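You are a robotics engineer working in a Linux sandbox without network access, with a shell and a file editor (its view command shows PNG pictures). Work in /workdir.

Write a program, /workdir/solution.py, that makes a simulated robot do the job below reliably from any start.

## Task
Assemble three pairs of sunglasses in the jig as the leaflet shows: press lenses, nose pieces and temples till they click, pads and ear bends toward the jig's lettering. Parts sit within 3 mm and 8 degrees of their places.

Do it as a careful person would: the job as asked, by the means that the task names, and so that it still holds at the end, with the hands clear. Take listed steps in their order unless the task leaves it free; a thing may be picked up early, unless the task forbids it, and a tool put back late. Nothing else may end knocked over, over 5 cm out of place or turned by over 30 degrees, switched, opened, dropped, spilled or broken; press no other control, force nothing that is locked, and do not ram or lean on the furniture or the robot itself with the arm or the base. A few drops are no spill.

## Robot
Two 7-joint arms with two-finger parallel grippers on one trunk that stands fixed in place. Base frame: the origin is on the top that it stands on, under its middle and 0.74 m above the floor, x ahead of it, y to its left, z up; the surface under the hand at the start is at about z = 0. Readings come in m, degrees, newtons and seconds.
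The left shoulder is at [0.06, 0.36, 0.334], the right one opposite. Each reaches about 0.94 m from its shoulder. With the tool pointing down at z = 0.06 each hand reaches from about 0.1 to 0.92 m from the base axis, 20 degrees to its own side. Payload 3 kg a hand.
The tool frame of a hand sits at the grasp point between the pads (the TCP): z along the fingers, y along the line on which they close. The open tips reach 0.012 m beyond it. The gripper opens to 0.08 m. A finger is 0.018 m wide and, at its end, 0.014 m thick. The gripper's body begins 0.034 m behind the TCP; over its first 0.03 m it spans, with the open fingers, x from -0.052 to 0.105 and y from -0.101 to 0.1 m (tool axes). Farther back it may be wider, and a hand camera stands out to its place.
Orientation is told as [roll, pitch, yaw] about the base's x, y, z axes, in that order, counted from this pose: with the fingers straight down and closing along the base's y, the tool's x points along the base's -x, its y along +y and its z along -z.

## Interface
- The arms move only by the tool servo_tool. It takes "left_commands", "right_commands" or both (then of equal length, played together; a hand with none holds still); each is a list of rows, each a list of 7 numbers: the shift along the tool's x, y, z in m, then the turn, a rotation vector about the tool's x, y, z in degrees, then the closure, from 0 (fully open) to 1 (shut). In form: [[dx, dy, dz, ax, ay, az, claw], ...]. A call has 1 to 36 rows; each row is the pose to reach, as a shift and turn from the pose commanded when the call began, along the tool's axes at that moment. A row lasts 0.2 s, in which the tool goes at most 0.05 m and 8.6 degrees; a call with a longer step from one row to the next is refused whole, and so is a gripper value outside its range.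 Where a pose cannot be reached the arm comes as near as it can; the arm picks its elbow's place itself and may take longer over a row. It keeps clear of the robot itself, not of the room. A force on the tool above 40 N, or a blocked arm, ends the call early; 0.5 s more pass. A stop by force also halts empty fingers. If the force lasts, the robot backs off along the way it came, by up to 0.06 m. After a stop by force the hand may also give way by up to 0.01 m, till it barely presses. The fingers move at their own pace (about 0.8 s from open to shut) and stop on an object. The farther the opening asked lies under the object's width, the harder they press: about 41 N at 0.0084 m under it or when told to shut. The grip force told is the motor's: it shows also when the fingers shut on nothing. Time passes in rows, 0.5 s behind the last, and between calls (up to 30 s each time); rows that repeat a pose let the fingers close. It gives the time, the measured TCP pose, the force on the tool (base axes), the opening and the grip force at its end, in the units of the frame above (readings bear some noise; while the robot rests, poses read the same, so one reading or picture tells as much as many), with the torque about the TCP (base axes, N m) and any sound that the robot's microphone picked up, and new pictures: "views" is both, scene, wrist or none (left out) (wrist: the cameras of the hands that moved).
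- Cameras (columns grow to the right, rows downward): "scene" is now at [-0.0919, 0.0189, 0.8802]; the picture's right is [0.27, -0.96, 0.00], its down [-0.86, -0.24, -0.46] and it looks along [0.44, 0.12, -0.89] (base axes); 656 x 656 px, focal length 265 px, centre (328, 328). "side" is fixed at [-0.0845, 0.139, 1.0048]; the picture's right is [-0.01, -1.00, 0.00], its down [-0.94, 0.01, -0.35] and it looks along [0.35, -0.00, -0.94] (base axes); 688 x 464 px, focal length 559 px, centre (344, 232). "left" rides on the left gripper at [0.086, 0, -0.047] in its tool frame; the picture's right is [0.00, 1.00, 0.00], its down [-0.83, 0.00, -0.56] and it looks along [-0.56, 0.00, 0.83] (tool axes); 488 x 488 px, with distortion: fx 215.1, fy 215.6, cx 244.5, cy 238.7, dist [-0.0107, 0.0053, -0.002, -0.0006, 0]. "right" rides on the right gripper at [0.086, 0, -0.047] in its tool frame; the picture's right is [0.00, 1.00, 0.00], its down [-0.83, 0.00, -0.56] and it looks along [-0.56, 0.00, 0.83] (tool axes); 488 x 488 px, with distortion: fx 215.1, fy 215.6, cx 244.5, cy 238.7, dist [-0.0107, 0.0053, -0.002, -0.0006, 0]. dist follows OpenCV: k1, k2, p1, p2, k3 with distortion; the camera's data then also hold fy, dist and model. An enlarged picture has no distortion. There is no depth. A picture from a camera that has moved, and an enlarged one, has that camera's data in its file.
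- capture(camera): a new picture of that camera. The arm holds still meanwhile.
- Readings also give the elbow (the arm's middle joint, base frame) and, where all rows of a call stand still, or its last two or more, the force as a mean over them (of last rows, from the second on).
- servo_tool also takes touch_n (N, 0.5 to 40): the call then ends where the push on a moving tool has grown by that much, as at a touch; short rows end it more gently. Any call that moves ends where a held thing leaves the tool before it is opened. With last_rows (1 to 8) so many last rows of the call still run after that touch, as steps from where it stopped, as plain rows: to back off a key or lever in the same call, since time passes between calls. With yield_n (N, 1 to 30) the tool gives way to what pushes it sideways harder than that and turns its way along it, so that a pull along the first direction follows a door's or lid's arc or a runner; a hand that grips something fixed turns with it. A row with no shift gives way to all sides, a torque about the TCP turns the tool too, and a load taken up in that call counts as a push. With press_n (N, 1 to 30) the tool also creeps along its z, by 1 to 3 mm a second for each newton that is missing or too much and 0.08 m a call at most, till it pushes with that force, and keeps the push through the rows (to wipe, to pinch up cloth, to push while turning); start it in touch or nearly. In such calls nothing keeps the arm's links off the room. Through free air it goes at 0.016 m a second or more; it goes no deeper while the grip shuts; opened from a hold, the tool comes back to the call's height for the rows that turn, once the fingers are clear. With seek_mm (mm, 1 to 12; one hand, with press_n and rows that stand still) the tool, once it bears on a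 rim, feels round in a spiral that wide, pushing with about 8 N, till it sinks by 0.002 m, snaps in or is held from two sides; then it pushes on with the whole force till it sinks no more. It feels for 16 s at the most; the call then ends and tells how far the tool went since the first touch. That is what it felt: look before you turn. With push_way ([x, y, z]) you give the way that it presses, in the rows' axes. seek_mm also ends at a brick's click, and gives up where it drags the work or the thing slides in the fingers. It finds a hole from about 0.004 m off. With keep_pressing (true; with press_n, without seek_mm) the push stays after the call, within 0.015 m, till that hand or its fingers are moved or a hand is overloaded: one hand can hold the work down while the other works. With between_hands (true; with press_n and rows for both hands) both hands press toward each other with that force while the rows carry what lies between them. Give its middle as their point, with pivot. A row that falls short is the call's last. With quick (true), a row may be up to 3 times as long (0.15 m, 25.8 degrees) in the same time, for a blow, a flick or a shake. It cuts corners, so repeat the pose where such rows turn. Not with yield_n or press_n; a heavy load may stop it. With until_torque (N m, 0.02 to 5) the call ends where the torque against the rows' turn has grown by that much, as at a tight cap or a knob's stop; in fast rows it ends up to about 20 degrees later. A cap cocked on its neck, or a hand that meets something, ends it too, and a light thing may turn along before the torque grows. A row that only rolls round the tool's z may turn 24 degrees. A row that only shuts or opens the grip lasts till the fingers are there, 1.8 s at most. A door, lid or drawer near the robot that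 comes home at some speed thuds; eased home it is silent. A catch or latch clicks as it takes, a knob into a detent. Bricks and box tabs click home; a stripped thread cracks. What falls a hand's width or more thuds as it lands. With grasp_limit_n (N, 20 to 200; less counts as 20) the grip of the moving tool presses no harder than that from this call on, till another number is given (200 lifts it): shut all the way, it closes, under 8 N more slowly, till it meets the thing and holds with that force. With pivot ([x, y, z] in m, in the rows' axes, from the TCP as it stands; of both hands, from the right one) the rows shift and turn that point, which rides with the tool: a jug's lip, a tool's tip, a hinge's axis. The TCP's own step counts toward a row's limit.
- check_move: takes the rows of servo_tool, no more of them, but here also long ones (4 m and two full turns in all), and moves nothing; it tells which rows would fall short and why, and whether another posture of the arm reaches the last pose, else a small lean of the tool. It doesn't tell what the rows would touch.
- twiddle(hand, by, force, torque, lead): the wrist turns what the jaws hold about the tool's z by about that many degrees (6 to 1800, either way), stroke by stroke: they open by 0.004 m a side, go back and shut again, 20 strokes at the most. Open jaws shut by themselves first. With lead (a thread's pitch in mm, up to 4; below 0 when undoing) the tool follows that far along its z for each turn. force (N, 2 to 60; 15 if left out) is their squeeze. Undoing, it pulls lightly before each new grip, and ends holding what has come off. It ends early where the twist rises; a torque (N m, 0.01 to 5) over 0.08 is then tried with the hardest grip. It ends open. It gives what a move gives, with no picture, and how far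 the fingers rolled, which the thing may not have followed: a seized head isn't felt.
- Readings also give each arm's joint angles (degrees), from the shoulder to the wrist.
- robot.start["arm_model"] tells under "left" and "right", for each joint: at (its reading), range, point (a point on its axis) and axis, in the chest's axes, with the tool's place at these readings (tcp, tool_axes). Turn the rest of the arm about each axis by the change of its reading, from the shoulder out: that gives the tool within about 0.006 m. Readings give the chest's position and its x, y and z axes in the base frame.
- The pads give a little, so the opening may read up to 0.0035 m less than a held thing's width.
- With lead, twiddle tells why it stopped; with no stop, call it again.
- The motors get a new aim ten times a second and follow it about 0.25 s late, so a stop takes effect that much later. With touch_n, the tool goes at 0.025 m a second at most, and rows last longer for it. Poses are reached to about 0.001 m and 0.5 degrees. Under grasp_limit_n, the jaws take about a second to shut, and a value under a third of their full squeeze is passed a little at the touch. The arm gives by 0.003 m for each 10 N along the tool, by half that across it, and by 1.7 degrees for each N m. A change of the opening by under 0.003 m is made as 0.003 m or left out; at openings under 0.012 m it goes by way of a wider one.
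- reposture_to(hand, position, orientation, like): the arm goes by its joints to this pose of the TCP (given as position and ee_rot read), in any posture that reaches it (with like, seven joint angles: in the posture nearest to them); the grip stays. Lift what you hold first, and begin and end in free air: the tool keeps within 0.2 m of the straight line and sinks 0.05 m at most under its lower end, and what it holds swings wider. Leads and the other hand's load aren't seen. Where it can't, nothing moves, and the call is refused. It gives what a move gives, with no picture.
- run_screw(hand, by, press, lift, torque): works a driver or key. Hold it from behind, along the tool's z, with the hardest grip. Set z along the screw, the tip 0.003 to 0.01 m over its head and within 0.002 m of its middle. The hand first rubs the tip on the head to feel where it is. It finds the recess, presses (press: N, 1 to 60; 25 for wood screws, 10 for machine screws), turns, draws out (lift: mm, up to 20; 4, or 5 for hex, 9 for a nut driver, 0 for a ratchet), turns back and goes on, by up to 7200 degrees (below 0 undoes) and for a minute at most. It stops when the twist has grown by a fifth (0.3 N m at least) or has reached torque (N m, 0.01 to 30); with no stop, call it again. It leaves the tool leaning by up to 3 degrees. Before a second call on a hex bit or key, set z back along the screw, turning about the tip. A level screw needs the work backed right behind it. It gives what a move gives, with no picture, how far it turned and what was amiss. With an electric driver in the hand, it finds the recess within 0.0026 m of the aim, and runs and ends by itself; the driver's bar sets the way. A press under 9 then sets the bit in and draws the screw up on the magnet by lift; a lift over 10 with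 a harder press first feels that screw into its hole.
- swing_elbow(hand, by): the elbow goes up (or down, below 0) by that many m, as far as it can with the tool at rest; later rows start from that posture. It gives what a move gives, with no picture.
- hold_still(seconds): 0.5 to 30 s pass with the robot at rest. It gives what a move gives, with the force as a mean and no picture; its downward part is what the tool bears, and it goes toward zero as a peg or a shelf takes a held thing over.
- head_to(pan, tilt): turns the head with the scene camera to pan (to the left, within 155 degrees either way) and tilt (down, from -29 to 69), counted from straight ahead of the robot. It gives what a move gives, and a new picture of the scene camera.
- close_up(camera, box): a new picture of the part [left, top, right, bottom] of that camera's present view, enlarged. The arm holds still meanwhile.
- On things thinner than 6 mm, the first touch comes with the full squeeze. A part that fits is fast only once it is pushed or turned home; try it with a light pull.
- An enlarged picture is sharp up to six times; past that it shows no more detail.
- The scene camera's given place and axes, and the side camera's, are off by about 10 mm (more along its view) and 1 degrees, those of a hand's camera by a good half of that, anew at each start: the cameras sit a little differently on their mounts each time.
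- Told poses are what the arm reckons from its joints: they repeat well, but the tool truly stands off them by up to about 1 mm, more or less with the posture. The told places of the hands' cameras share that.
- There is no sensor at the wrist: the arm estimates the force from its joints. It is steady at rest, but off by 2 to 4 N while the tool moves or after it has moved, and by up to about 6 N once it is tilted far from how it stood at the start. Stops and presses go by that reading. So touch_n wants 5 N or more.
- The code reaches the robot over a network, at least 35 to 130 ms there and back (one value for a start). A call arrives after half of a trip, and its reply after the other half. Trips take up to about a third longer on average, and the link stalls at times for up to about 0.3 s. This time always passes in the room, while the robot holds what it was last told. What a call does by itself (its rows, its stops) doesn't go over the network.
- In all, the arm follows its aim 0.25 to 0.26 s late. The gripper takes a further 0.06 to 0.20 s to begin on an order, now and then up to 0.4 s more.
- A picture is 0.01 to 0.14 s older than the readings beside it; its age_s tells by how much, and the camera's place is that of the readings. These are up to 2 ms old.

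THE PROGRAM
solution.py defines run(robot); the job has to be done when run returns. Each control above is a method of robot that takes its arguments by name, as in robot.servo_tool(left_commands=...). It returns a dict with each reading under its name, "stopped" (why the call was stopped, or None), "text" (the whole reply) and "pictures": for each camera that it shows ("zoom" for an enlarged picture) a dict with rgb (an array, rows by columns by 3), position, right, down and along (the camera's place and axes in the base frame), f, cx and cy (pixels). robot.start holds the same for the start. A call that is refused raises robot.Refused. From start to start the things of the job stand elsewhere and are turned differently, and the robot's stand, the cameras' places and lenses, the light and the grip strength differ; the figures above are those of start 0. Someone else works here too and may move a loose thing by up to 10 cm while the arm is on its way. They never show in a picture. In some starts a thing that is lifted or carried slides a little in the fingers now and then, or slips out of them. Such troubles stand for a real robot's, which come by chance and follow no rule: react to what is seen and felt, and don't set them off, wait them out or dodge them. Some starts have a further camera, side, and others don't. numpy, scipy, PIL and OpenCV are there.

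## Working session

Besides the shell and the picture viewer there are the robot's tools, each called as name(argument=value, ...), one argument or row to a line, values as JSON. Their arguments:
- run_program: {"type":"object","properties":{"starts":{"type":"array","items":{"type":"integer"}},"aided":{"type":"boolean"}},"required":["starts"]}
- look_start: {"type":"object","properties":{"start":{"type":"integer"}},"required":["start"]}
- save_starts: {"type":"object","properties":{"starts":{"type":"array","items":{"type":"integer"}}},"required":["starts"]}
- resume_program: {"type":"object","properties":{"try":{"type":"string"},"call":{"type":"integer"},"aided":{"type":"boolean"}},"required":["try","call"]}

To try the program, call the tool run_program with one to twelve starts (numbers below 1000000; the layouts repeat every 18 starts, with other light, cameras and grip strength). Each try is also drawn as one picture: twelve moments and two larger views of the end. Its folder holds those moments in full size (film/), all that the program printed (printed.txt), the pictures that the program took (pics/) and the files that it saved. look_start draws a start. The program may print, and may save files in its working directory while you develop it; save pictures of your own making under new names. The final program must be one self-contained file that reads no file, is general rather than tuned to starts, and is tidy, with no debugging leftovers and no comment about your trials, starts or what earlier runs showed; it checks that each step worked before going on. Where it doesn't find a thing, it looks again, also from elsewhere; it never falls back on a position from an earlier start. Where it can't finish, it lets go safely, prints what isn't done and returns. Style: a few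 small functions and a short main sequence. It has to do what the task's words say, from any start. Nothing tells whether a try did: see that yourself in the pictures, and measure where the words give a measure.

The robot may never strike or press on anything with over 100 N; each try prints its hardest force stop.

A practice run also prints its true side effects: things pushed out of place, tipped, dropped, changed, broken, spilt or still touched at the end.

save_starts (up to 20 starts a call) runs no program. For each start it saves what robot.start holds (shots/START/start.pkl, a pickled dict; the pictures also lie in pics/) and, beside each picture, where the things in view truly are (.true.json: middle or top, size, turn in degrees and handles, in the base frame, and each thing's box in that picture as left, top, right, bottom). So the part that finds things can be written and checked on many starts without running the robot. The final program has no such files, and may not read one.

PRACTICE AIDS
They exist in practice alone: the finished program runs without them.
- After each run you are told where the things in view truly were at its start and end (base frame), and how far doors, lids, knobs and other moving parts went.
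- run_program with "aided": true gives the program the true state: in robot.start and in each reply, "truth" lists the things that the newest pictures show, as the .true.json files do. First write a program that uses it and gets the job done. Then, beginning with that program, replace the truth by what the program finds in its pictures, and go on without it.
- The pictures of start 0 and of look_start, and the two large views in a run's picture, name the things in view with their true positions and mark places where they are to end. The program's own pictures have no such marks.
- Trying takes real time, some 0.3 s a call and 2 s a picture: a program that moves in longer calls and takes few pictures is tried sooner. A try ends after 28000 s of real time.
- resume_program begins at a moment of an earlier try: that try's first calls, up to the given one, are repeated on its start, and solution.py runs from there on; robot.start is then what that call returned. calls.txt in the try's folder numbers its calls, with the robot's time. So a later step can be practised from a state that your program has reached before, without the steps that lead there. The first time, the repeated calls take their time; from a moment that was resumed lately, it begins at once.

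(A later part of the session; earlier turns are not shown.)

```bash
cd /workdir && cat src/30_vision.py src/40_parts.py
```

```text
# ---------------------------------------------------------------- vision

TRAITS = np.array([[1 / 3, 1, 0], [1 / 3, -1, -1], [1 / 3, 0, 1]], np.float32)


class Picture:
    """An image, its pinhole camera, the colour it gives to grey, and the (shape, pose) pairs in its way."""

    def __init__(self, image, camera, focal, centre, grey=160, blockers=()):
        self.image, self.camera, self.focal, self.centre = image, camera, focal, centre
        self.grey, self.blockers = grey, blockers

    def project(self, points):
        local = (points - place(self.camera)) @ self.camera[:3, :3]
        return local[..., :2] / np.maximum(local[..., 2:], 1) * self.focal + self.centre

    def shows(self, points):
        pixels = self.project(points)
        seen = ((pixels > 3) & (pixels < np.array(self.image.shape[1::-1]) - 4)).all(1)
        for shape, pose in self.blockers:
            seen &= ~shape.hides(apply(inv(pose), points), place(inv(pose) @ self.camera))
        return seen

    def around(self, point, radius, grain):
        """The part round a point, turned to face it and resampled to a grain in mm a pixel."""
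        sight = point - place(self.camera)
        right = unit(np.cross(self.camera[:3, 1], sight))
        axes = np.c_[right, np.cross(unit(sight), right), unit(sight)]
        return self.warped(axes, norm(sight) / grain, np.full(2, radius / grain), np.full(2, int(2 * radius / grain)))

    def warped(self, axes, focal, centre, size):
        """The view from the same place with other axes and another lens."""
        def lens(f, c):
            return np.array([[f, 0, c[0]], [0, f, c[1]], [0, 0, 1]])
        fine = int(np.clip(np.ceil(self.focal / focal), 1, 6))
        mapping = lens(focal * fine, (centre + .5) * fine - .5) @ axes.T @ self.camera[:3, :3]
        image = cv2.warpPerspective(self.image, mapping @ inv(lens(self.focal, self.centre)), tuple(size * fine),
                                    flags=cv2.INTER_LINEAR, borderMode=cv2.BORDER_REPLICATE)
        image = cv2.resize(image, tuple(size), interpolation=cv2.INTER_AREA)
        return Picture(image, frame(place(self.camera), axes), focal, centre, self.grey)

    def from_above(self, point, size, grain):
        """A map of the level square round a point, in which things keep their size wherever they lie."""
        sight = (point - place(self.camera)) @ DOWN[:3, :3] / grain
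        return self.warped(DOWN[:3, :3], sight[2], size / 2 - sight[:2], np.full(2, size))

    def tones(self):
        return cv2.GaussianBlur(np.sqrt(self.image.astype(np.float32)), (0, 0), 0.9)

    def edge_field(self):
        """For each pixel a complex number: how surely an edge runs there, at twice the angle of its normal."""
        tones = self.tones()
        slope = cv2.Sobel(tones, cv2.CV_32F, 1, 0, scale=1 / 8) + 1j * cv2.Sobel(tones, cv2.CV_32F, 0, 1, scale=1 / 8)
        field = (slope ** 2).sum(2)
        strength = np.sqrt(np.abs(field))
        return field / (strength + 1e-6) / (strength + 0.3)


def sample(image, pixels):
    rows, columns = (np.clip(pixels[..., k] + .5, 0, image.shape[1 - k] - 1).astype(int) for k in (1, 0))
    return image[rows, columns]


def seen_outline(shape, pose, picture, count):
    points, along = shape.outline(place(inv(pose) @ picture.camera), count)
    seen = picture.shows(apply(pose, points))
    return points[seen], along[seen]


def edge_pixels(picture, poses, points, along):
    """Where edge points fall in the picture, and their normals there as complex numbers."""
    pixels = picture.project(apply(poses, points))
    tangent = (picture.project(apply(poses, points + along / 10)) - pixels) @ (1, 1j)
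    return pixels, 1j * tangent / (np.abs(tangent) + 1e-9)


def doubt(pose, picture, spread):
    """The covariance of a pose from its spread along and about its axes, and along the line of sight."""
    sight = np.r_[unit(place(inv(pose) @ picture.camera)), 0, 0, 0] * spread[6]
    return np.diag(np.square(spread[:6])) + np.outer(sight, sight)


def climb(shape, guess, pictures, spread, grains, pivot):
    """Improves a rough pose by drawing many round it and following those that best lie on edges."""
    centred = guess @ pivot
    mean, scatter = np.zeros(6), doubt(centred, pictures[0], spread)
    prior, margin = inv(scatter), 2.5 * np.trace(scatter[:3, :3]) ** .5
    pose = guess
    for grain in grains:
        views = []
        for picture in pictures:
            patch = picture.around(apply(pose, shape.middle)[0], 1.1 * shape.radius + margin, grain)
            views.append((patch, patch.edge_field(), seen_outline(shape, pose, picture, 200)))
        for _ in range(4):
            steps = rng.multivariate_normal(mean, scatter, 200)
            poses = centred @ untwist(steps) @ inv(pivot)
            scores = -0.002 * (steps @ prior * steps).sum(1)
            for patch, field, outline in views:
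                pixels, normals = edge_pixels(patch, poses, *outline)
                scores += (sample(field, pixels) * normals.conj() ** 2).real.sum(1) / 150 / len(views)
            best = steps[np.argsort(-scores)[:16]]
            mean, scatter = best.mean(0), 0.7 * np.cov(best.T) + 0.3 * scatter
        pose = centred @ untwist(mean) @ inv(pivot)
    return pose


def nearest_edges(tones, pixels, normals, reach):
    """Along each normal, the distance to the likeliest edge within about reach pixels, and a weight for it."""
    steps = np.arange(-2 * reach - 2, 2 * reach + 2.1, .5)
    line = (pixels @ (1, 1j))[:, None] + normals[:, None] * steps
    values = cv2.remap(tones, line.real.astype(np.float32), line.imag.astype(np.float32), cv2.INTER_CUBIC,
                       borderMode=cv2.BORDER_REPLICATE)
    slope = norm(values[:, 2:] - values[:, :-2], axis=2)
    before, here, after, steps = slope[:, :-2], slope[:, 1:-1], slope[:, 2:], steps[2:-2]
    merit = (here >= before) * (here > after) * np.minimum(here, .6) * np.exp(-(steps / reach) ** 2 / 2)
    best = np.arange(len(merit)), merit.argmax(1)
    nudge = (before - after)[best] / np.minimum((before - 2 * here + after)[best], -1e-9) / 4
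    return steps[best[1]] + np.clip(nudge, -.5, .5), np.clip((merit[best] - .06) / .3, 0, 1)


def polish(shape, guess, pictures, spread, grain, pivot=np.eye(4)):
    """Fits the shape's edges to the nearest edges in the pictures."""
    centred = guess @ pivot
    patches = [picture.around(apply(guess, shape.middle)[0], 1.15 * shape.radius + 5, grain) for picture in pictures]
    tones = [patch.tones() for patch in patches]
    step, prior = np.zeros(6), 3 * inv(doubt(centred, pictures[0], spread))
    for reach in (3, 2.5, 2, 1.5, 1.5):
        poses = centred @ untwist(step + np.eye(7, 6, -1) / 100) @ inv(pivot)
        table = np.zeros((0, 8))
        for picture, patch, tone in zip(pictures, patches, tones):
            pixels, normals = edge_pixels(patch, poses, *seen_outline(shape, poses[0], picture, 400))
            if normals.size:
                slopes = ((pixels[1:] - pixels[0]) @ (1, 1j) * normals[0].conj()).real * 100
                table = np.vstack([table, np.column_stack([*slopes, *nearest_edges(tone, pixels[0], normals[0], reach)])])
        slopes, gaps, weights, change = table[:, :6], table[:, 6], table[:, 7], np.zeros(6)
        for _ in range(6):
            trust = weights / (1 + (2 * (gaps - slopes @ change) / reach) ** 2)
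            change = np.linalg.solve(slopes.T * trust @ slopes + prior, slopes.T * trust @ gaps - prior @ step)
        step += change
    return centred @ untwist(step) @ inv(pivot)


def fit(shape, guess, pictures, spread, grain, pivot=None):
    """The pose near a guess that suits the pictures best.

    The spread counts in the frame of a pivot, or else at the shape's middle along the base's axes."""
    pivot = frame(shape.middle, guess[:3, :3].T) if pivot is None else pivot
    rough = climb(shape, guess, pictures, spread, (4 * grain, 2.5 * grain, 1.5 * grain), pivot)
    return polish(shape, rough, pictures, spread, grain, pivot)


def support(shape, pose, picture, grain):
    """From 0 to 1, how well the picture shows the shape's edges on all of its sides."""
    patch = picture.around(apply(pose, shape.middle)[0], 1.15 * shape.radius + 5, grain)
    pixels, normals = edge_pixels(patch, pose, *seen_outline(shape, pose, picture, 400))
    if len(pixels) < 30:
        return 0
    gaps, weights = nearest_edges(patch.tones(), pixels, normals, 1.5)
    found = weights / (1 + gaps ** 2) * (np.cos(np.angle(sample(patch.edge_field(), pixels) / normals ** 2)) > .6)
    outward = normals * np.sign(((pixels - patch.centre) @ (1, 1j) / normals).real)
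    sides = (np.angle(outward) / np.pi * 3 + 3).astype(int) % 6
    counts = np.bincount(sides)
    return np.exp(np.average(np.log(np.bincount(sides, found) / (counts + 1e-9) + .02), weights=np.minimum(counts, 12)))


def solve_mount(jig, jig_views, finger_views):
    """The error in a camera's told place, and the jig's pose, from (told camera, fitted pose) pairs."""
    def gaps(view, pose, mount, marks):
        camera, seen = view
        a, b = apply(inv(camera) @ seen, marks), apply(inv(camera @ mount) @ pose, marks)
        return ((a[:, :2] / a[:, 2:] - b[:, :2] / b[:, 2:]) * a[:, 2:]).ravel()

    def residuals(x):
        mount, pose = untwist(x[:6]), jig @ untwist([*x[6:9], 0, 0, x[9]])
        pads = np.vstack([rectangle(0, 0, z, 9, 25) for z in (-5, 12)])
        return np.concatenate([*[gaps(view, pose, mount, rectangle(0, 0, 10, 110, 90)) for view in jig_views],
                               *[4 * gaps(view, np.eye(4), mount, pads) for view in finger_views],
                               x[:6] * np.repeat([.03, .3], 3)])

    x = least_squares(residuals, np.zeros(10), loss='soft_l1', f_scale=.4).x
    return untwist(x[:6]), jig @ untwist([*x[6:9], 0, 0, x[9]])


def skin_colours(shape, pose, picture, count=150):
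    points = apply(pose, shape.skin(place(inv(pose) @ picture.camera), count))
    return sample(picture.image, picture.project(points[picture.shows(points)]))


def traits(colours, grey):
    """The logarithms of brightness, redness and blueness."""
    return np.log(colours / grey + .03).astype(np.float32) @ TRAITS


def likeness(colours, grey, tint):
    """How well colours suit a tint, which is a mean and a spread of their traits."""
    return np.exp(-(((traits(colours, grey) - tint[0]) / tint[1]) ** 2).sum(-1) / 2).astype(np.float32)


def silhouette(picture, tint):
    """A picture of only those patches that have a tint's hue, without the edges that show through them."""
    found = traits(cv2.GaussianBlur(picture.image, (0, 0), .7), picture.grey)
    hue = found @ (0, 1, 1j) / complex(*tint[0][1:])
    share = np.clip([3 * hue.real - .6, 2 - np.abs(np.angle(hue)) / .45, 3 + 4 * (tint[0][0] - found[..., 0])], 0, 1).prod(0)
    image = 160 * np.exp(share[..., None] * (tint[0] @ inv(TRAITS)))
    return Picture(image.astype(np.uint8), picture.camera, picture.focal, picture.centre, 160, picture.blockers)


def bow(picture, pose, half_width):
    """The thickness of a thin thing seen along a pose's x, and how far its middle bows toward the pose's -z."""
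    across, up = np.meshgrid(np.linspace(-1, 1, 25), np.arange(-9, 9.1, .25))
    tones = sample(picture.tones(), picture.project(apply(pose, np.stack([0 * up, across * half_width, up], -1))))
    cover = np.clip(norm(tones - np.linspace(tones[0], tones[-1], len(tones)), axis=2) / 2 - .4, 1e-6, 1)
    return cover.sum(0).mean() / 4, np.polyfit(across[0], (cover * up).sum(0) / cover.sum(0), 2)[0]


def correlate(spectrum, pixels, values):
    """The mean of a map times the values at some pixels, for every shift of those pixels."""
    template = np.zeros(spectrum.shape, np.complex64)
    columns, rows = np.round(pixels - len(spectrum) / 2).astype(int).T
    np.add.at(template, (rows, columns), values / len(pixels))
    return spectrum * fft.fft2(template).conj()


def matches(shape, tint, attitudes, picture, point, reach, grain):
    """Rough poses within reach of a point, from the best match of outline and colour on."""
    size = fft.next_fast_len(int(2 * (reach + 1.3 * shape.radius) / grain))
    view = picture.from_above(point, size, grain)
    edges = fft.fft2(view.edge_field().astype(np.complex64))
    colour = fft.fft2(likeness(view.image, picture.grey, tint))
    surround = correlate(colour, view.project(oval(*point, shape.radius, shape.radius)), -.4)
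    poses, scores = frame(point) @ np.array(attitudes) @ shift(*-shape.middle), []
    for pose in poses:
        eye = place(inv(pose) @ view.camera)
        pixels, normals = edge_pixels(view, pose, *shape.outline(eye, int(12 * shape.radius / grain)))
        inside = correlate(colour, view.project(apply(pose, shape.skin(eye, 100))), .6)
        scores.append(fft.ifft2(correlate(edges, pixels, normals ** 2) + inside + surround).real)
    best, choice = np.max(scores, 0), np.argmax(scores, 0)
    rows, columns = np.nonzero(best == cv2.dilate(best, np.ones((9, 9))))
    offsets = np.c_[size / 2 - columns, rows - size / 2, 0 * rows] * grain
    return [frame(offsets[k]) @ poses[choice[rows[k], columns[k]]] for k in np.argsort(-best[rows, columns])
            if np.abs(offsets[k]).max() <= reach]


# ---------------------------------------------------------------- the parts and their grips

Grip = namedtuple('Grip', 'pose opening width cost rough', defaults=[False])
Seat = namedtuple('Seat', 'kind colour place')
TILTS = range(-40, 41, 10)


def tip_drop(tilt):
    """How far the rounded fingertips reach below the middle of the pads when the hand leans."""
    sine, cosine = np.sin(np.radians(abs(tilt))), np.cos(np.radians(tilt))
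    return max(x * sine + z * cosine for x, z in ((5.5, 9), (7.9, 7.6), (8.8, 5.7)))


def grips(tips, opening, width, cost=0, tilts=TILTS):
    """Grips that close along the y of a frame, with the fingertips just down to its origin."""
    return [Grip(tips @ shift(z=tip_drop(tilt)) @ turn('y', tilt) @ turn('z', flip) @ DOWN @ shift(z=-3),
                 opening, width, cost + abs(tilt) / 40) for tilt in tilts for flip in (0, 180)]


def yaws(step, stop=360, rest=np.eye(4)):
    return list(turns('z', range(0, stop, step)) @ rest)


def tilted(attitudes, tilts, asides):
    """Four groups of attitudes that are tilted, toward the four sides."""
    return [[turn('yz', tilt, way + aside) @ turn('z', -way - aside) @ attitude
             for tilt, aside, attitude in product(tilts, asides, attitudes)] for way in range(0, 360, 90)]


@dataclass(eq=False)
class Kind:
    """A sort of part."""
    name: str
    count: int
    shape: Shape
    tint: tuple
    attitudes: list                 # groups of ways in which it may lie
    grips: list
    twins: tuple = (np.eye(4),)     # turns that leave it the same
    flips: tuple = (np.eye(4),)     # turns that only leave it looking the same
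    rests: tuple = (np.eye(4),)     # how it can be laid down
    leans: tuple = (0,)             # how far from level it may come to its seat
    grain: float = .45              # mm a pixel for fitting
    sure: float = .27               # the merit from which a sighting counts
    force: float = 22               # of the grip
    slack: float = 3                # how far above a grip the fingers may stop
    gap: float = 3.5                # how far above its seat it may touch

    def __post_init__(self):
        self.cloud = self.shape.cloud(2)
        self.hull = self.cloud[ConvexHull(self.cloud).vertices]
        self.box = np.array([[self.cloud.min(0), self.cloud.max(0)]])


class Part:
    def __init__(self, kind, pose, merit):
        self.kind, self.pose, self.merit, self.seat, self.tries = kind, pose, merit, None, 0
        self.may_have_tumbled = True

    def middle(self):
        return apply(self.pose, self.kind.shape.middle)[0]

    def cloud(self):
        return apply(self.pose, self.kind.cloud)

    def stands(self):
        return np.ptp(self.cloud()[:, 2]) > 125

    def may_be_flipped(self):
        return self.may_have_tumbled and self.kind in LENS.values()

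    def rough_grips(self):
        """Grips across the part as it lies, from all sides. They serve to move it but may let it turn."""
        found = []
        for yaw in yaws(10, 180):
            points = apply(inv(yaw), self.cloud())
            a, b = (points[np.abs(points[:, 1] - end(points[:, 1])) < .7].mean(0) for end in (np.min, np.max))
            if abs(b[0] - a[0]) < 13 and abs(b[2] - a[2]) < 5 and b[1] - a[1] < 60:
                for depth in (.3, 1, 3):
                    tips = inv(self.pose) @ yaw @ shift(*(a + b) / 2) @ shift(z=-abs(b[2] - a[2]) / 2 - depth)
                    found += grips(tips, b[1] - a[1] + 9, b[1] - a[1], 4 + abs(b[0] - a[0]) / 8 - depth / 4,
                                   (-54, -46, -35, -24, -12, 0, 12, 24, 35, 46, 54))
        return [grip._replace(rough=True) for grip in found]


def front_kind(colour, tint):
    lens = LENSES[colour]
    bridge = 23.2 if colour == 'black' else 27.5
    choices = grips(shift(z=1.2), 52, bridge) + grips(shift(z=2.8), 52, bridge, 1.5)
    for side in (-1, 1):
        choices += grips(shift(0, 33 * side, 1.5) @ turn('z', 90), 2 * lens[0] + 18, 2 * lens[0] + 7, 2.5)
        choices += grips(shift(8, 67 * side, 6) @ turn('z', 90), 24, 12, 3.5)
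        inner, outer = (oval(0, 33 * side, 1.2, *lens, offset, 12) for offset in (-1.3, 4))
        for a, b in zip(inner, outer):
            if abs(a[0]) > 1:
                heading = np.degrees(np.arctan2(a[0] - b[0], b[1] - a[1]))
                choices += grips(frame((a + b) / 2) @ turn('z', heading), 15, 5, 4, range(-40, 41, 20))
    rests = [np.eye(4), turn('yx', 11, 180)]
    return Kind(f'{colour} front', 1, front_shape(lens), tint, [yaws(5, rest=rest) for rest in rests], choices,
                rests=rests, gap=2.5)


def lens_kind(colour, name, tint):
    half_x, half_y, _ = LENSES[colour]
    choices = grips(shift(z=-.5), 2 * half_y + 12, 2 * half_y - 1, 2)
    for aside, height, cost in ((0, -.5, 0), (0, .6, 3), (-4, .3, 4), (4, .3, 4)):
        choices += grips(shift(0, aside, height) @ turn('z', 90), 2 * half_x + 12, 2 * half_x - 1, cost)
    flat, flips = yaws(180 if half_x == half_y else 30, 180), [np.eye(4), shift(z=2) @ turn('x', 180)]
    return Kind(f'{name} lens', 2, lens_shape(LENSES[colour]), tint, [flat, *tilted(flat, (30, 55), (-30, 0, 30))], choices,
                twins=yaws(20 if half_x == half_y else 180), flips=flips, rests=flips, leans=(0, -6, 6),
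                sure=.36, slack=1.5, gap=7)


def nose_kind():
    choices, flips = [], [np.eye(4), turn('x', 180)]
    for side in (-1, 1):
        across = turn('z', -17.6 * side) @ shift(-8, -4.05 * side)
        choices += grips(across @ shift(z=-2.8), 30, 19) + grips(across, 26, 19, 1.5)
    sideways = turn('zx', -17.6, 90)
    attitudes = [yaws(15), yaws(15, rest=sideways) + yaws(20, rest=turn('y', -90)), *tilted(yaws(15), [30], [0])]
    return Kind('nose piece', 3, nose_shape(), ((.25, .02, -.01), (.35, .08, .08)), attitudes, choices,
                flips=flips, rests=[*flips, *sideways @ flips], grain=.23, sure=.24)


def temple_kind(colour, tint):
    choices = [grip for x, z, cost in ((-4, 94, 0), (-8, 101, .5), (-12.5, 107, 1))
               for grip in grips(shift(x, 0, z), 22, 4.5, cost, range(-50, 51, 10))]
    rests = [turn('x', 90), turn('x', -90)]
    for rest, (z, width, cost) in product(rests, ((80, 6.2, 4), (62, 6.9, 4.5), (44, 8, 5))):
        choices += grips(shift(z=z) @ inv(rest) @ shift(z=-1.4) @ turn('z', 90), 20, width, cost)
    return Kind(f'{colour} temple', 2, temple_shape(), tint, [yaws(4, rest=rest) for rest in rests], choices,
                rests=[*rests, *turns('y', (-60, 60))], sure=.2, force=200, gap=4)


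FRONT = {'cream': front_kind('cream', ((-.08, .08, -.16), (.4, .1, .1))),
         'red': front_kind('red', ((-1.1, 1.05, -.08), (.5, .35, .2))),
         'black': front_kind('black', ((-1.6, .1, -.1), (.5, .2, .2)))}
TEMPLE = {'cream': temple_kind('cream', ((-.25, .12, -.2), (.4, .08, .09))),
          'red': temple_kind('red', ((-1.2, .95, -.22), (.5, .35, .22))),
          'black': temple_kind('black', ((-1.55, .2, -.25), (.5, .18, .25)))}
LENS = {'cream': lens_kind('cream', 'blue', ((-.8, -.25, .7), (.45, .3, .35))),
        'red': lens_kind('red', 'brown', ((-1.15, .5, -.55), (.45, .2, .28))),
        'black': lens_kind('black', 'green', ((-1, -.45, -.4), (.45, .25, .25)))}
NOSE = nose_kind()
KINDS = [*FRONT.values(), *LENS.values(), NOSE, *TEMPLE.values()]
STEPS = [[Seat(FRONT[c], c, (row, 0, 13)) for c, row in ROWS.items()],
         [Seat(LENS[c], c, (row, y, 15.6)) for c, row in ROWS.items() for y in (-33, 33)],
         [Seat(NOSE, c, (row + 8, 0, 23.8)) for c, row in ROWS.items()],
         [Seat(TEMPLE[c], c, (row + 8, y, 25.4)) for c, row in ROWS.items() for y in (-66.5, 66.5)]]


def merit(kind, pose, pictures):
    """From 0 to 1, how well the pictures show a part of this kind at a pose."""
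    marks = []
    for picture in pictures:
        colours = skin_colours(kind.shape, pose, picture)
        suits = likeness(colours, picture.grey, kind.tint).sum() / max(len(colours), 10)
        marks.append(support(kind.shape, pose, picture, max(kind.grain, .35)) * suits ** .5)
    return np.prod(marks) ** (1 / len(marks))


def sightings(kind, pictures, point, reach, count, guesses=()):
    """The likeliest parts of a kind within reach of a point, the best first."""
    shape, seeds, found = kind.shape, [(pose, pictures) for pose in guesses], []
    for picture, attitudes in product(pictures, kind.attitudes):
        rough = matches(shape, kind.tint, attitudes, picture, np.r_[point[:2], 14], reach, 4 * kind.grain)
        views = sorted(pictures, key=lambda other: other is not picture)
        seeds += [(pose, views) for pose in rough[:count + 6] if picture.shows(apply(pose, shape.middle))[0]][:count]
    for (pose, views), tilt in product(seeds, (1.5, 15)):
        if likeness(skin_colours(shape, pose, views[0]), views[0].grey, kind.tint).sum() > 10:
            pose = fit(shape, pose, views, (2, 2, 2, tilt, tilt, 8, 7), max(kind.grain, .35))
            way_up = guesses[0][:3, 2] if guesses else UP
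            pose = max(pose @ kind.flips, key=lambda flipped: flipped[:3, 2] @ way_up)
            lies_flat = np.abs(pose[2, :3]).max() > .998
            found.append(Part(kind, pose, merit(kind, pose, pictures) * (1 if lies_flat else .92)))
    return sorted(found, key=lambda part: -part.merit)
```

```bash
cd /workdir && cat src/50_arm.py src/60_plan.py
```

```text
# ---------------------------------------------------------------- the arms

class Mishap(Exception):
    """A step did not go as meant."""


class Gone(Mishap):
    """A part is no longer where it was."""

    def __init__(self, part, how):
        super().__init__(f'a {part.kind.name} {how}')
        self.part = part


class Chain:
    """The kinematics of one arm."""

    def __init__(self, start, name):
        model = start['arm_model'][name]
        chest = frame(np.multiply(start['chest position'], 1000), np.transpose(start['chest axes']))
        self.points = apply(chest, np.multiply(model['point'], 1000))
        self.axes = unit(model['axis'] @ chest[:3, :3].T)
        self.tool = chest @ frame(np.multiply(model['tcp'], 1000), np.transpose(model['tool_axes']))
        self.rest = np.array(model['at'])
        self.low, self.high = np.transpose(model['range']) + [[4], [-4]]

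    def forward(self, joints):
        """For rows of joint angles: the tool's poses, and points on and directions of the joints' axes."""
        turns = Rotation.from_rotvec((self.axes * (joints - self.rest)[:, :, None]).reshape(-1, 3), degrees=True)
        axes, offset, points, ways = np.eye(3)[None].repeat(len(joints), 0), 0, [], []
        for point, axis, rotation in zip(self.points, self.axes, turns.as_matrix().reshape(-1, 7, 3, 3).swapaxes(0, 1)):
            points.append(axes @ point + offset)
            ways.append(axes @ axis)
            axes = axes @ rotation
            offset = points[-1] - axes @ point
        return frame(offset, axes) @ self.tool, np.stack(points, 1), np.stack(ways, 1)

    def solve(self, pose, joints, rounds=30):
        """Moves rows of joint angles toward a tool pose. Returns them, and which of them reach it."""
        for _ in range(rounds):
            tools, points, ways = self.forward(joints)
            angles = Rotation.from_matrix(pose[:3, :3] @ tools[:, :3, :3].swapaxes(1, 2)).as_rotvec()
            errors = np.c_[place(pose) - place(tools), 200 * angles]
            if np.abs(errors).max() < .5:
                break
            effects = np.concatenate([np.cross(ways, place(tools)[:, None] - points), 200 * ways], 2)
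            weights = np.tile([1, 1, .3, 1, 1, 1, 1], (len(joints), 1))
            for _ in range(2):
                weighted = effects * weights[:, :, None]
                pulls = np.linalg.solve(weighted.swapaxes(1, 2) @ effects + 100 * np.eye(6), errors[:, :, None])
                steps = np.degrees(weighted @ pulls)[:, :, 0]
                weights = np.where(np.where(steps < 0, joints <= self.low, joints >= self.high), .001, weights)
            joints = np.clip(joints + steps / np.maximum(1, np.abs(steps).max(1)[:, None] / 25), self.low, self.high)
        return joints, np.abs(errors).max(1) < 1

    def postures(self, pose):
        """Rows of joint angles that reach a tool pose."""
        sign, (x, y, _) = self.axes[0, 2], place(pose) - self.points[0]
        bends = [(0, 0, 40), (25, 0, 40), (-25, 0, 40), (0, 70, 15), (0, -70, 15)]
        bends += [(elbow, wrist, -15) for elbow in (-30, 0, 30) for wrist in (-140, 140)]
        seeds = np.array([(sign * np.degrees(np.arctan2(y, x)), 10, a, 130, b, c, 0) for a, b, c in bends])
        roll = inv(self.forward(seeds)[0]) @ pose
        seeds[:, 6] = (sign * np.degrees(np.arctan2(roll[:, 1, 0] - roll[:, 0, 1], roll[:, 0, 0] + roll[:, 1, 1]))
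                       + 225) % 360 - 225
        joints, reached = self.solve(pose, seeds)
        return joints[reached]

    def strain(self, joints):
        """How awkward postures are: twisted, or near the joints' ends."""
        room = np.minimum(joints - self.low, self.high - joints)
        return np.abs(joints[:, 4]) / 100 + np.abs(joints[:, 2]) / 60 + np.maximum(0, 1.5 - room / 8).sum(1)

    def bones(self, joints):
        """The middles of balls that fill the arm from the shoulder to the wrist, for rows of joint angles."""
        tools, points, ways = (np.swapaxes(array, 0, 1) for array in self.forward(joints))
        shoulder = [points[1] + side * ways[1] for side in (-70, 0, 70)]
        elbow = [points[2], points[3] - 55 * ways[3], points[3] + 55 * ways[3]]
        forearm = np.linspace(points[3], points[4], 5)
        wrist = [*forearm[3:] - 72 * ways[5], points[6] - 107 * tools[:3, :, 2].T, points[6]]
        return np.stack([*shoulder, *np.linspace(points[1], points[2], 4)[1:-1], *elbow, *forearm, *wrist], 1)


def hand_boxes(narrow, wide):
    """The room that the hand takes with its jaws between two openings, as low and high corners in the tool frame."""
    boxes = [(-24, -105, -100, 24, 105, -32), (-36, -50, -110, 36, 50, -42), (-48, -48, -200, 48, 48, -97),
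             (-56, -19, -88, -28, 19, -40), (30, -21, -103, 113, 21, -42)]
    for half, inner, outer, back, tip in ((5.5, 0, 14.5, 0, 12), (8.8, 0, 15, -7, 9.5), (10, 8, 21, -16, -6),
                                          (10.5, 13, 27, -37, -16)):
        near, far = narrow / 2 + inner, wide / 2 + outer
        boxes += [(-half, near, back, half, far, tip), (-half, -far, back, half, -near, tip)]
    return np.reshape(boxes, (-1, 2, 3))


@cache
def hand_cloud(narrow, wide, step):
    return Shape(*[box(*corners.T.ravel()) for corners in hand_boxes(narrow, wide)]).cloud(step)


BALL = 70 * unit(Shape(box(-1, 1, -1, 1, -1, 1)).cloud(.5))


def camera_pose(shot):
    axes = Rotation.from_matrix(np.transpose([shot['right'], shot['down'], shot['along']])).as_matrix()
    return frame(np.multiply(shot['position'], 1000), axes)


class Arm:
    """One arm with its gripper and camera."""

    def __init__(self, robot, name):
        self.robot, self.name, self.chain = robot, name, Chain(robot.start, name)
        self.lens = robot.start['pictures'][name]
        self.mount, self.grey, self.claw, self.snapped = np.eye(4), 160, 0, False
        self.held, self.grip, self.failures = None, None, []
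        self.read(robot.start)
        self.aim, self.camera = self.pose, inv(self.pose) @ camera_pose(self.lens)
        self.base = self.chain.points[0, :2]
        self.foot = Shape(solid(lathe(*self.base, [(102, 0), (102, 420)], 40))).cloud(15)
        self.parking = shift(350, self.base[1], 700) @ DOWN
        postures = self.chain.postures(self.parking)
        self.parked = postures[self.chain.strain(postures).argmin()]

    def read(self, reply):
        position, angles = np.multiply(reply[f'{self.name}_position'], 1000), reply[f'{self.name}_ee_rot']
        self.pose, self.joints = frame(position) @ turn('xyz', *angles) @ DOWN, np.array(reply[f'{self.name}_joint angles'])
        self.width, self.push = reply[f'{self.name}_gripper_width'] * 1000, reply[f'{self.name}_contact_force'][2]
        self.snapped |= 'snap' in reply['text']
        if self.held:
            self.held.pose = self.pose @ inv(self.grip.pose)
            if self.width < self.grip.width - (6 if self.grip.rough else 2.5) or 'left the tool' in reply['text']:
                part, self.held, self.aim = self.held, None, self.pose
                raise Gone(part, 'slipped out of the fingers')
        return reply

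    def body(self, joints):
        """Points on the arm and its hand in a posture."""
        bones, tool = self.chain.bones(joints[None])[0], self.chain.forward(joints[None])[0][0]
        return np.vstack([self.foot, *bones[:, None] + BALL, apply(tool, hand_cloud(0, 80, 15))])

    def play(self, poses, **options):
        """Leads the tool through poses, one a row."""
        rows = np.c_[twist(inv(self.aim) @ np.array(poses)) / ([1000] * 3 + [1] * 3), np.full(len(poses), self.claw)]
        reply = self.read(self.robot.servo_tool(**{f'{self.name}_commands': rows.tolist()}, **options))
        strayed = reply['stopped'] or norm(place(poses[-1]) - place(self.pose)) > 1.5
        self.aim = self.pose if strayed else poses[-1]
        return reply

    def glide(self, goal, step=12, **options):
        """Moves the tool in a straight line."""
        way = twist(inv(self.aim) @ goal)
        count = int(np.clip(np.ceil(max(norm(way[:3]) / step, norm(way[3:]) / 4)), 1, 35))
        return self.play([*self.aim @ untwist(np.linspace(0, way, count + 1)[1:]), goal], **options)

    def lower(self, goal):
        """Moves over a pose, then gently down to it or to a touch on the way. Returns how far above it the tool ends."""
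        self.glide(shift(z=self.aim[2, 3] - goal[2, 3]) @ goal)
        if self.aim[2, 3] - goal[2, 3] < 25 or not self.glide(shift(z=18) @ goal, 4, touch_n=8)['stopped']:
            self.glide(goal, 1.2, touch_n=6)
        return self.pose[2, 3] - goal[2, 3]

    def rise(self, height):
        """Lifts the tool straight up to a height."""
        for _ in range(2):
            if self.pose[2, 3] < height - 3:
                self.glide(shift(z=height - self.aim[2, 3]) @ self.aim, 8)

    def jaws(self, opening, **options):
        claw = float(np.clip(1 - opening / 80, 0, 1))
        if claw != self.claw or options:
            self.claw = claw
            self.play([self.aim] * 2, **options)

    def release(self, opening):
        """Slackens the grip before it opens, so that the pads do not flick a light part away."""
        self.held = None
        self.jaws(self.width)
        self.jaws(opening)

    def press(self):
        """Pushes down harder and harder, then eases off. Tells whether something snapped."""
        way = (-self.aim[2, :3]).tolist()
        pushes = [(0, dict(press_n=force, push_way=way)) for force in (12, 18, 24, 30)] + [(1.2, {}), (1, {}), (4, {})]
        for depth, options in pushes:
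            if self.snapped or self.play([shift(z=-depth) @ self.aim] * 4, **options)['stopped']:
                break
        if self.push > 8:
            self.glide(shift(z=(self.push - 4) / 3) @ self.aim, 1.5)
        return self.snapped

    def swing(self, joints, pose=None):
        """Goes by the joints to a posture, or leads the tool along the same way. Tells whether it got there."""
        pose = self.chain.forward(joints[None])[0][0] if pose is None else pose
        angles = Rotation.from_matrix((pose @ DOWN)[:3, :3]).as_euler('xyz', degrees=True)
        try:
            reply = self.read(self.robot.reposture_to(hand=self.name, position=(place(pose) / 1000).tolist(),
                                                      orientation=angles.tolist(), like=joints.tolist()))
            self.aim = self.pose if reply['stopped'] else pose
        except self.robot.Refused:
            if np.abs(joints - self.joints)[[2, 4]].max() > 35:
                return False
            reply = self.play([*self.chain.forward(np.linspace(self.joints, joints, 31)[1:-1])[0], pose, pose])
        if reply['stopped']:
            self.failures.append(pose)
            raise Mishap(f'the {self.name} arm was stopped on its way')
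        return norm(place(self.pose) - place(pose)) < 5

    def outline(self):
        """The hand as a (shape, pose) pair."""
        return Shape(*finger_solids(self.width), box(-21, 21, -102, 102, -100, -36)), self.pose

    def snap(self, point=None, radius=0, blockers=()):
        """An enlarged picture of what lies within a radius of a point, or of the whole view."""
        lens, size = self.lens, len(self.lens['rgb'])
        corner, side = np.zeros(2), size
        if point is not None:
            local = apply(inv(self.pose @ self.camera @ self.mount), point)[0]
            side = np.clip(2 * lens['f'] * radius * norm(local) / local[2] ** 2, size / 6, size)
            corner = np.clip(local[:2] / local[2] * lens['f'] + (lens['cx'], lens['cy']) - side / 2, 0, size - side)
        shot = self.robot.close_up(camera=self.name, box=[int(v) for v in (*corner, *corner + side)])['pictures']['zoom']
        return Picture(shot['rgb'], camera_pose(shot) @ self.mount, shot['f'], np.array([shot['cx'], shot['cy']]) - .5,
                       self.grey, [self.outline(), *blockers])


# ---------------------------------------------------------------- planning

Stop = namedtuple('Stop', 'arm pose hover joints')
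CORNERS = np.indices((2, 2, 2)).reshape(3, -1).T
PALM = np.vstack([low + CORNERS[1::2] * (high - low) for low, high in hand_boxes(0, 0)[:5]])


def clearance(poses, boxes, obstacles, cap=15):
    """For each pose of some boxes, their distance from the table and from obstacle points, up to a cap."""
    room = np.full(len(poses), float(cap))
    for low, high in boxes:
        corners = apply(poses, low + CORNERS * (high - low)).reshape(len(poses), 8, 3)
        room = np.minimum(room, corners[:, :, 2].min(1))
        near = obstacles
        for axis in (2, 1, 0):
            near = near[(near[:, axis] > corners[..., axis].min() - cap) & (near[:, axis] < corners[..., axis].max() + cap)]
        if len(near):
            beyond = np.abs(apply(shift(*-(low + high) / 2) @ inv(poses), near)) - (high - low) / 2
            room = np.minimum(room, (norm(np.maximum(beyond, 0), axis=2) + np.minimum(beyond.max(2), 0)).min(1))
    return room


def relief(things):
    """A function that tells how far points lie above the table, or above some (shape, pose) pairs on it."""
    heights = np.zeros((2000, 2000), np.float32)
    triangles = np.vstack([apply(pose, shape.triangles) for shape, pose in things])
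    for corners in triangles[np.argsort(triangles[:, :, 2].mean(1))]:
        cv2.fillConvexPoly(heights, np.int32(corners[:, :2] + 1000.5), corners[:, 2].mean())
    heights = cv2.erode(heights, np.ones((5, 5)))
    return lambda points: points[..., 2] - sample(heights, points[..., :2] + 1000)


class Room:
    """The free room round one arm, among obstacle points."""

    def __init__(self, arm, obstacles):
        self.arm, self.points = arm, obstacles
        self.tall = KDTree(obstacles[(obstacles[:, 2] > 23) & (norm(obstacles[:, :2] - arm.base, axis=1) > 105)])

    def around_arm(self, joints):
        """For each row of joint angles, the distance of the elbow, forearm and wrist from everything."""
        bones = self.arm.chain.bones(joints)[:, 5:]
        return np.minimum(bones[:, :, 2] - 25, self.tall.query(bones, distance_upper_bound=80)[0]).min(1) - 58

    def around_hand(self, poses, cap=15):
        """For each tool pose, the distance of the hand as it is now, with its load, from everything."""
        arm = self.arm
        room = clearance(poses, hand_boxes(arm.width, arm.width), self.points, cap)
        if arm.held:
            room = np.minimum(room, clearance(poses @ inv(arm.grip.pose), arm.held.kind.box, self.points, cap))
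        return room

    def along(self, path):
        """For each row of joint angles, the distances of the hand with its load and of the arm from everything."""
        pieces = np.array_split(self.arm.chain.forward(path)[0], len(path) // 10 + 1)
        return np.c_[np.concatenate([self.around_hand(poses) for poses in pieces]), self.around_arm(path)]

    def posture(self, pose, hover, joints_before):
        """The cheapest (cost, Stop) that lets the arm go straight between a hover pose and a pose."""
        chain = self.arm.chain
        high = chain.postures(hover) if norm(place(pose) - chain.points[0]) < 1000 else []
        if not len(high):
            return None
        low, usable = chain.solve(pose, high)
        room = self.around_arm(np.vstack([high, low])).reshape(2, -1).min(0)
        usable &= (np.abs(high - low).max(1) < 40) & (room > 0) & (np.abs(low[:, 2]) < 45)
        costs = (chain.strain(high) + chain.strain(low)) / 2 + np.abs(high - joints_before).max(1) / 300
        costs = np.where(usable, costs + np.maximum(0, 1 - room / 20), np.inf)
        return (costs.min(), Stop(self.arm, pose, hover, high[costs.argmin()])) if usable.any() else None

    def approach(self, pose, hand, joints_before, load=None, load_pose=None):
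        """The cheapest (cost, Stop) for coming straight down to a pose with the boxes of a hand and of its load."""
        points = self.points[norm(self.points[:, :2] - place(pose)[:2], axis=1) < 240]
        snugness = clearance(pose[None], hand, points, 4)[0]
        if snugness < .2:
            return None
        line = frame(np.outer(np.arange(8, 210, 8), UP))
        way = room = clearance(line @ pose, hand, points)
        if load is not None:
            way = np.minimum(way, clearance(line @ load_pose, load, points[points[:, 2] > max(35, place(pose)[2] - 20)]))
            room = np.minimum(room, clearance(line @ load_pose, load, points))
        room = np.where(np.minimum.accumulate(way) > .2, room, 0)[4:]
        heights = np.nonzero(room > np.clip(room.max() - 1, 5, 12))[0] + 4
        offer = self.posture(pose, line[heights[0]] @ pose, joints_before) if len(heights) else None
        return offer and (offer[0] + heights[0] / 15 + max(0, 2 - snugness) / 2, offer[1])


def cheapest(options, price, enough=4):
    """Prices (estimate, option) pairs, the most hopeful first. Returns the best (cost, result), or None."""
    offers = []
    for estimate, option in sorted(options, key=first):
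        if len(offers) >= enough or estimate >= min(map(first, offers), default=np.inf):
            break
        if offer := price(*option):
            offers.append((estimate + offer[0], offer[1]))
    return min(offers, key=first, default=None)


def reach_estimate(arm, poses):
    """A rough cost of tool poses, from their lean, their distances from the shoulders and the failures near them."""
    own, other = (norm(place(poses)[..., :2] - arm.base * (1, side), axis=-1) for side in (1, -1))
    failures = sum((norm(place(poses - old), axis=-1) < 30) & (norm((poses - old)[..., :3, :3], axis=(-2, -1)) < .4)
                   for old in arm.failures)
    awkward = np.maximum(0, 330 - own) / 50 + np.maximum(0, own - 680) / 80 + np.maximum(0, 300 - other) / 100
    lean = angle(-poses[..., :3, 2], UP)
    return np.where((lean < 82) & (lowest(poses, PALM) > 0) & (failures < 2), lean / 25 + awkward + 3 * failures, np.inf)


def waypoints(route, step):
    """The postures along a route after its first, at most a step apart in each joint but the last."""
    counts = np.ceil(np.abs(np.diff(route, axis=0) * ([1] * 6 + [.6])).max(1) / step + 1e-9).astype(int)
    return np.vstack([np.linspace(a, b, count + 1)[1:] for a, b, count in zip(route, route[1:], counts)])


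def stepping_stones(arm, goal):
    """Yields postures to go by on the way to a goal, the plainest first."""
    def lifted(joints, height):
        pose = arm.chain.forward(joints[None])[0][0]
        return arm.chain.solve(shift(z=max(0, height - pose[2, 3])) @ pose, joints[None], 8)[0][0]

    for height in (100, 160, 230, 320, 420):
        yield from (lifted(joints, height) for joints in (arm.joints, goal, (arm.joints + goal) / 2))
    for _ in range(300):
        blend = rng.dirichlet((.5, .5, .2)) @ (arm.joints, goal, arm.parked) + rng.normal(size=7) * rng.uniform(3, 25)
        yield lifted(np.clip(blend, arm.chain.low, arm.chain.high), rng.uniform(50, 400))


def find_route(room, goal, plain=True):
    """A list of postures that leads clear of everything from the arm's present one to a goal, or None."""
    def clear(a, b):
        return all((room.along(waypoints([a, b], step)) > need).all() for step in (8, 1.5))

    start = room.arm.joints
    need = np.minimum(room.along(np.array([start, goal])).min(0) - 3, 10)
    if plain and clear(start, goal):
        return [start, goal]
    trees = [[start]], [[goal]]
    for stone in islice(stepping_stones(room.arm, goal), 0 if plain else 15, None):
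        nearest = [sorted(tree, key=lambda path: norm(path[-1] - stone) + 40 * len(path))[:3] for tree in trees]
        links = [next((path + [stone] for path in paths if clear(path[-1], stone)), None) for paths in nearest]
        if all(links):
            return links[0] + links[1][-2::-1]
        for tree, link in zip(trees, links):
            tree += [link] if link else []
    return None


def travel(stop, room):
    """Takes the arm to the stop's hover pose by a way that is clear of the obstacles."""
    for plain in (True, False, False):
        route = find_route(room, stop.joints, plain)
        if route and all(stop.arm.swing(joints) for joints in waypoints(route, 45)[:-1]):
            if stop.arm.swing(stop.joints, stop.hover):
                return
    stop.arm.failures.append(stop.pose)
    raise Mishap(f'the {stop.arm.name} arm found no way')
```

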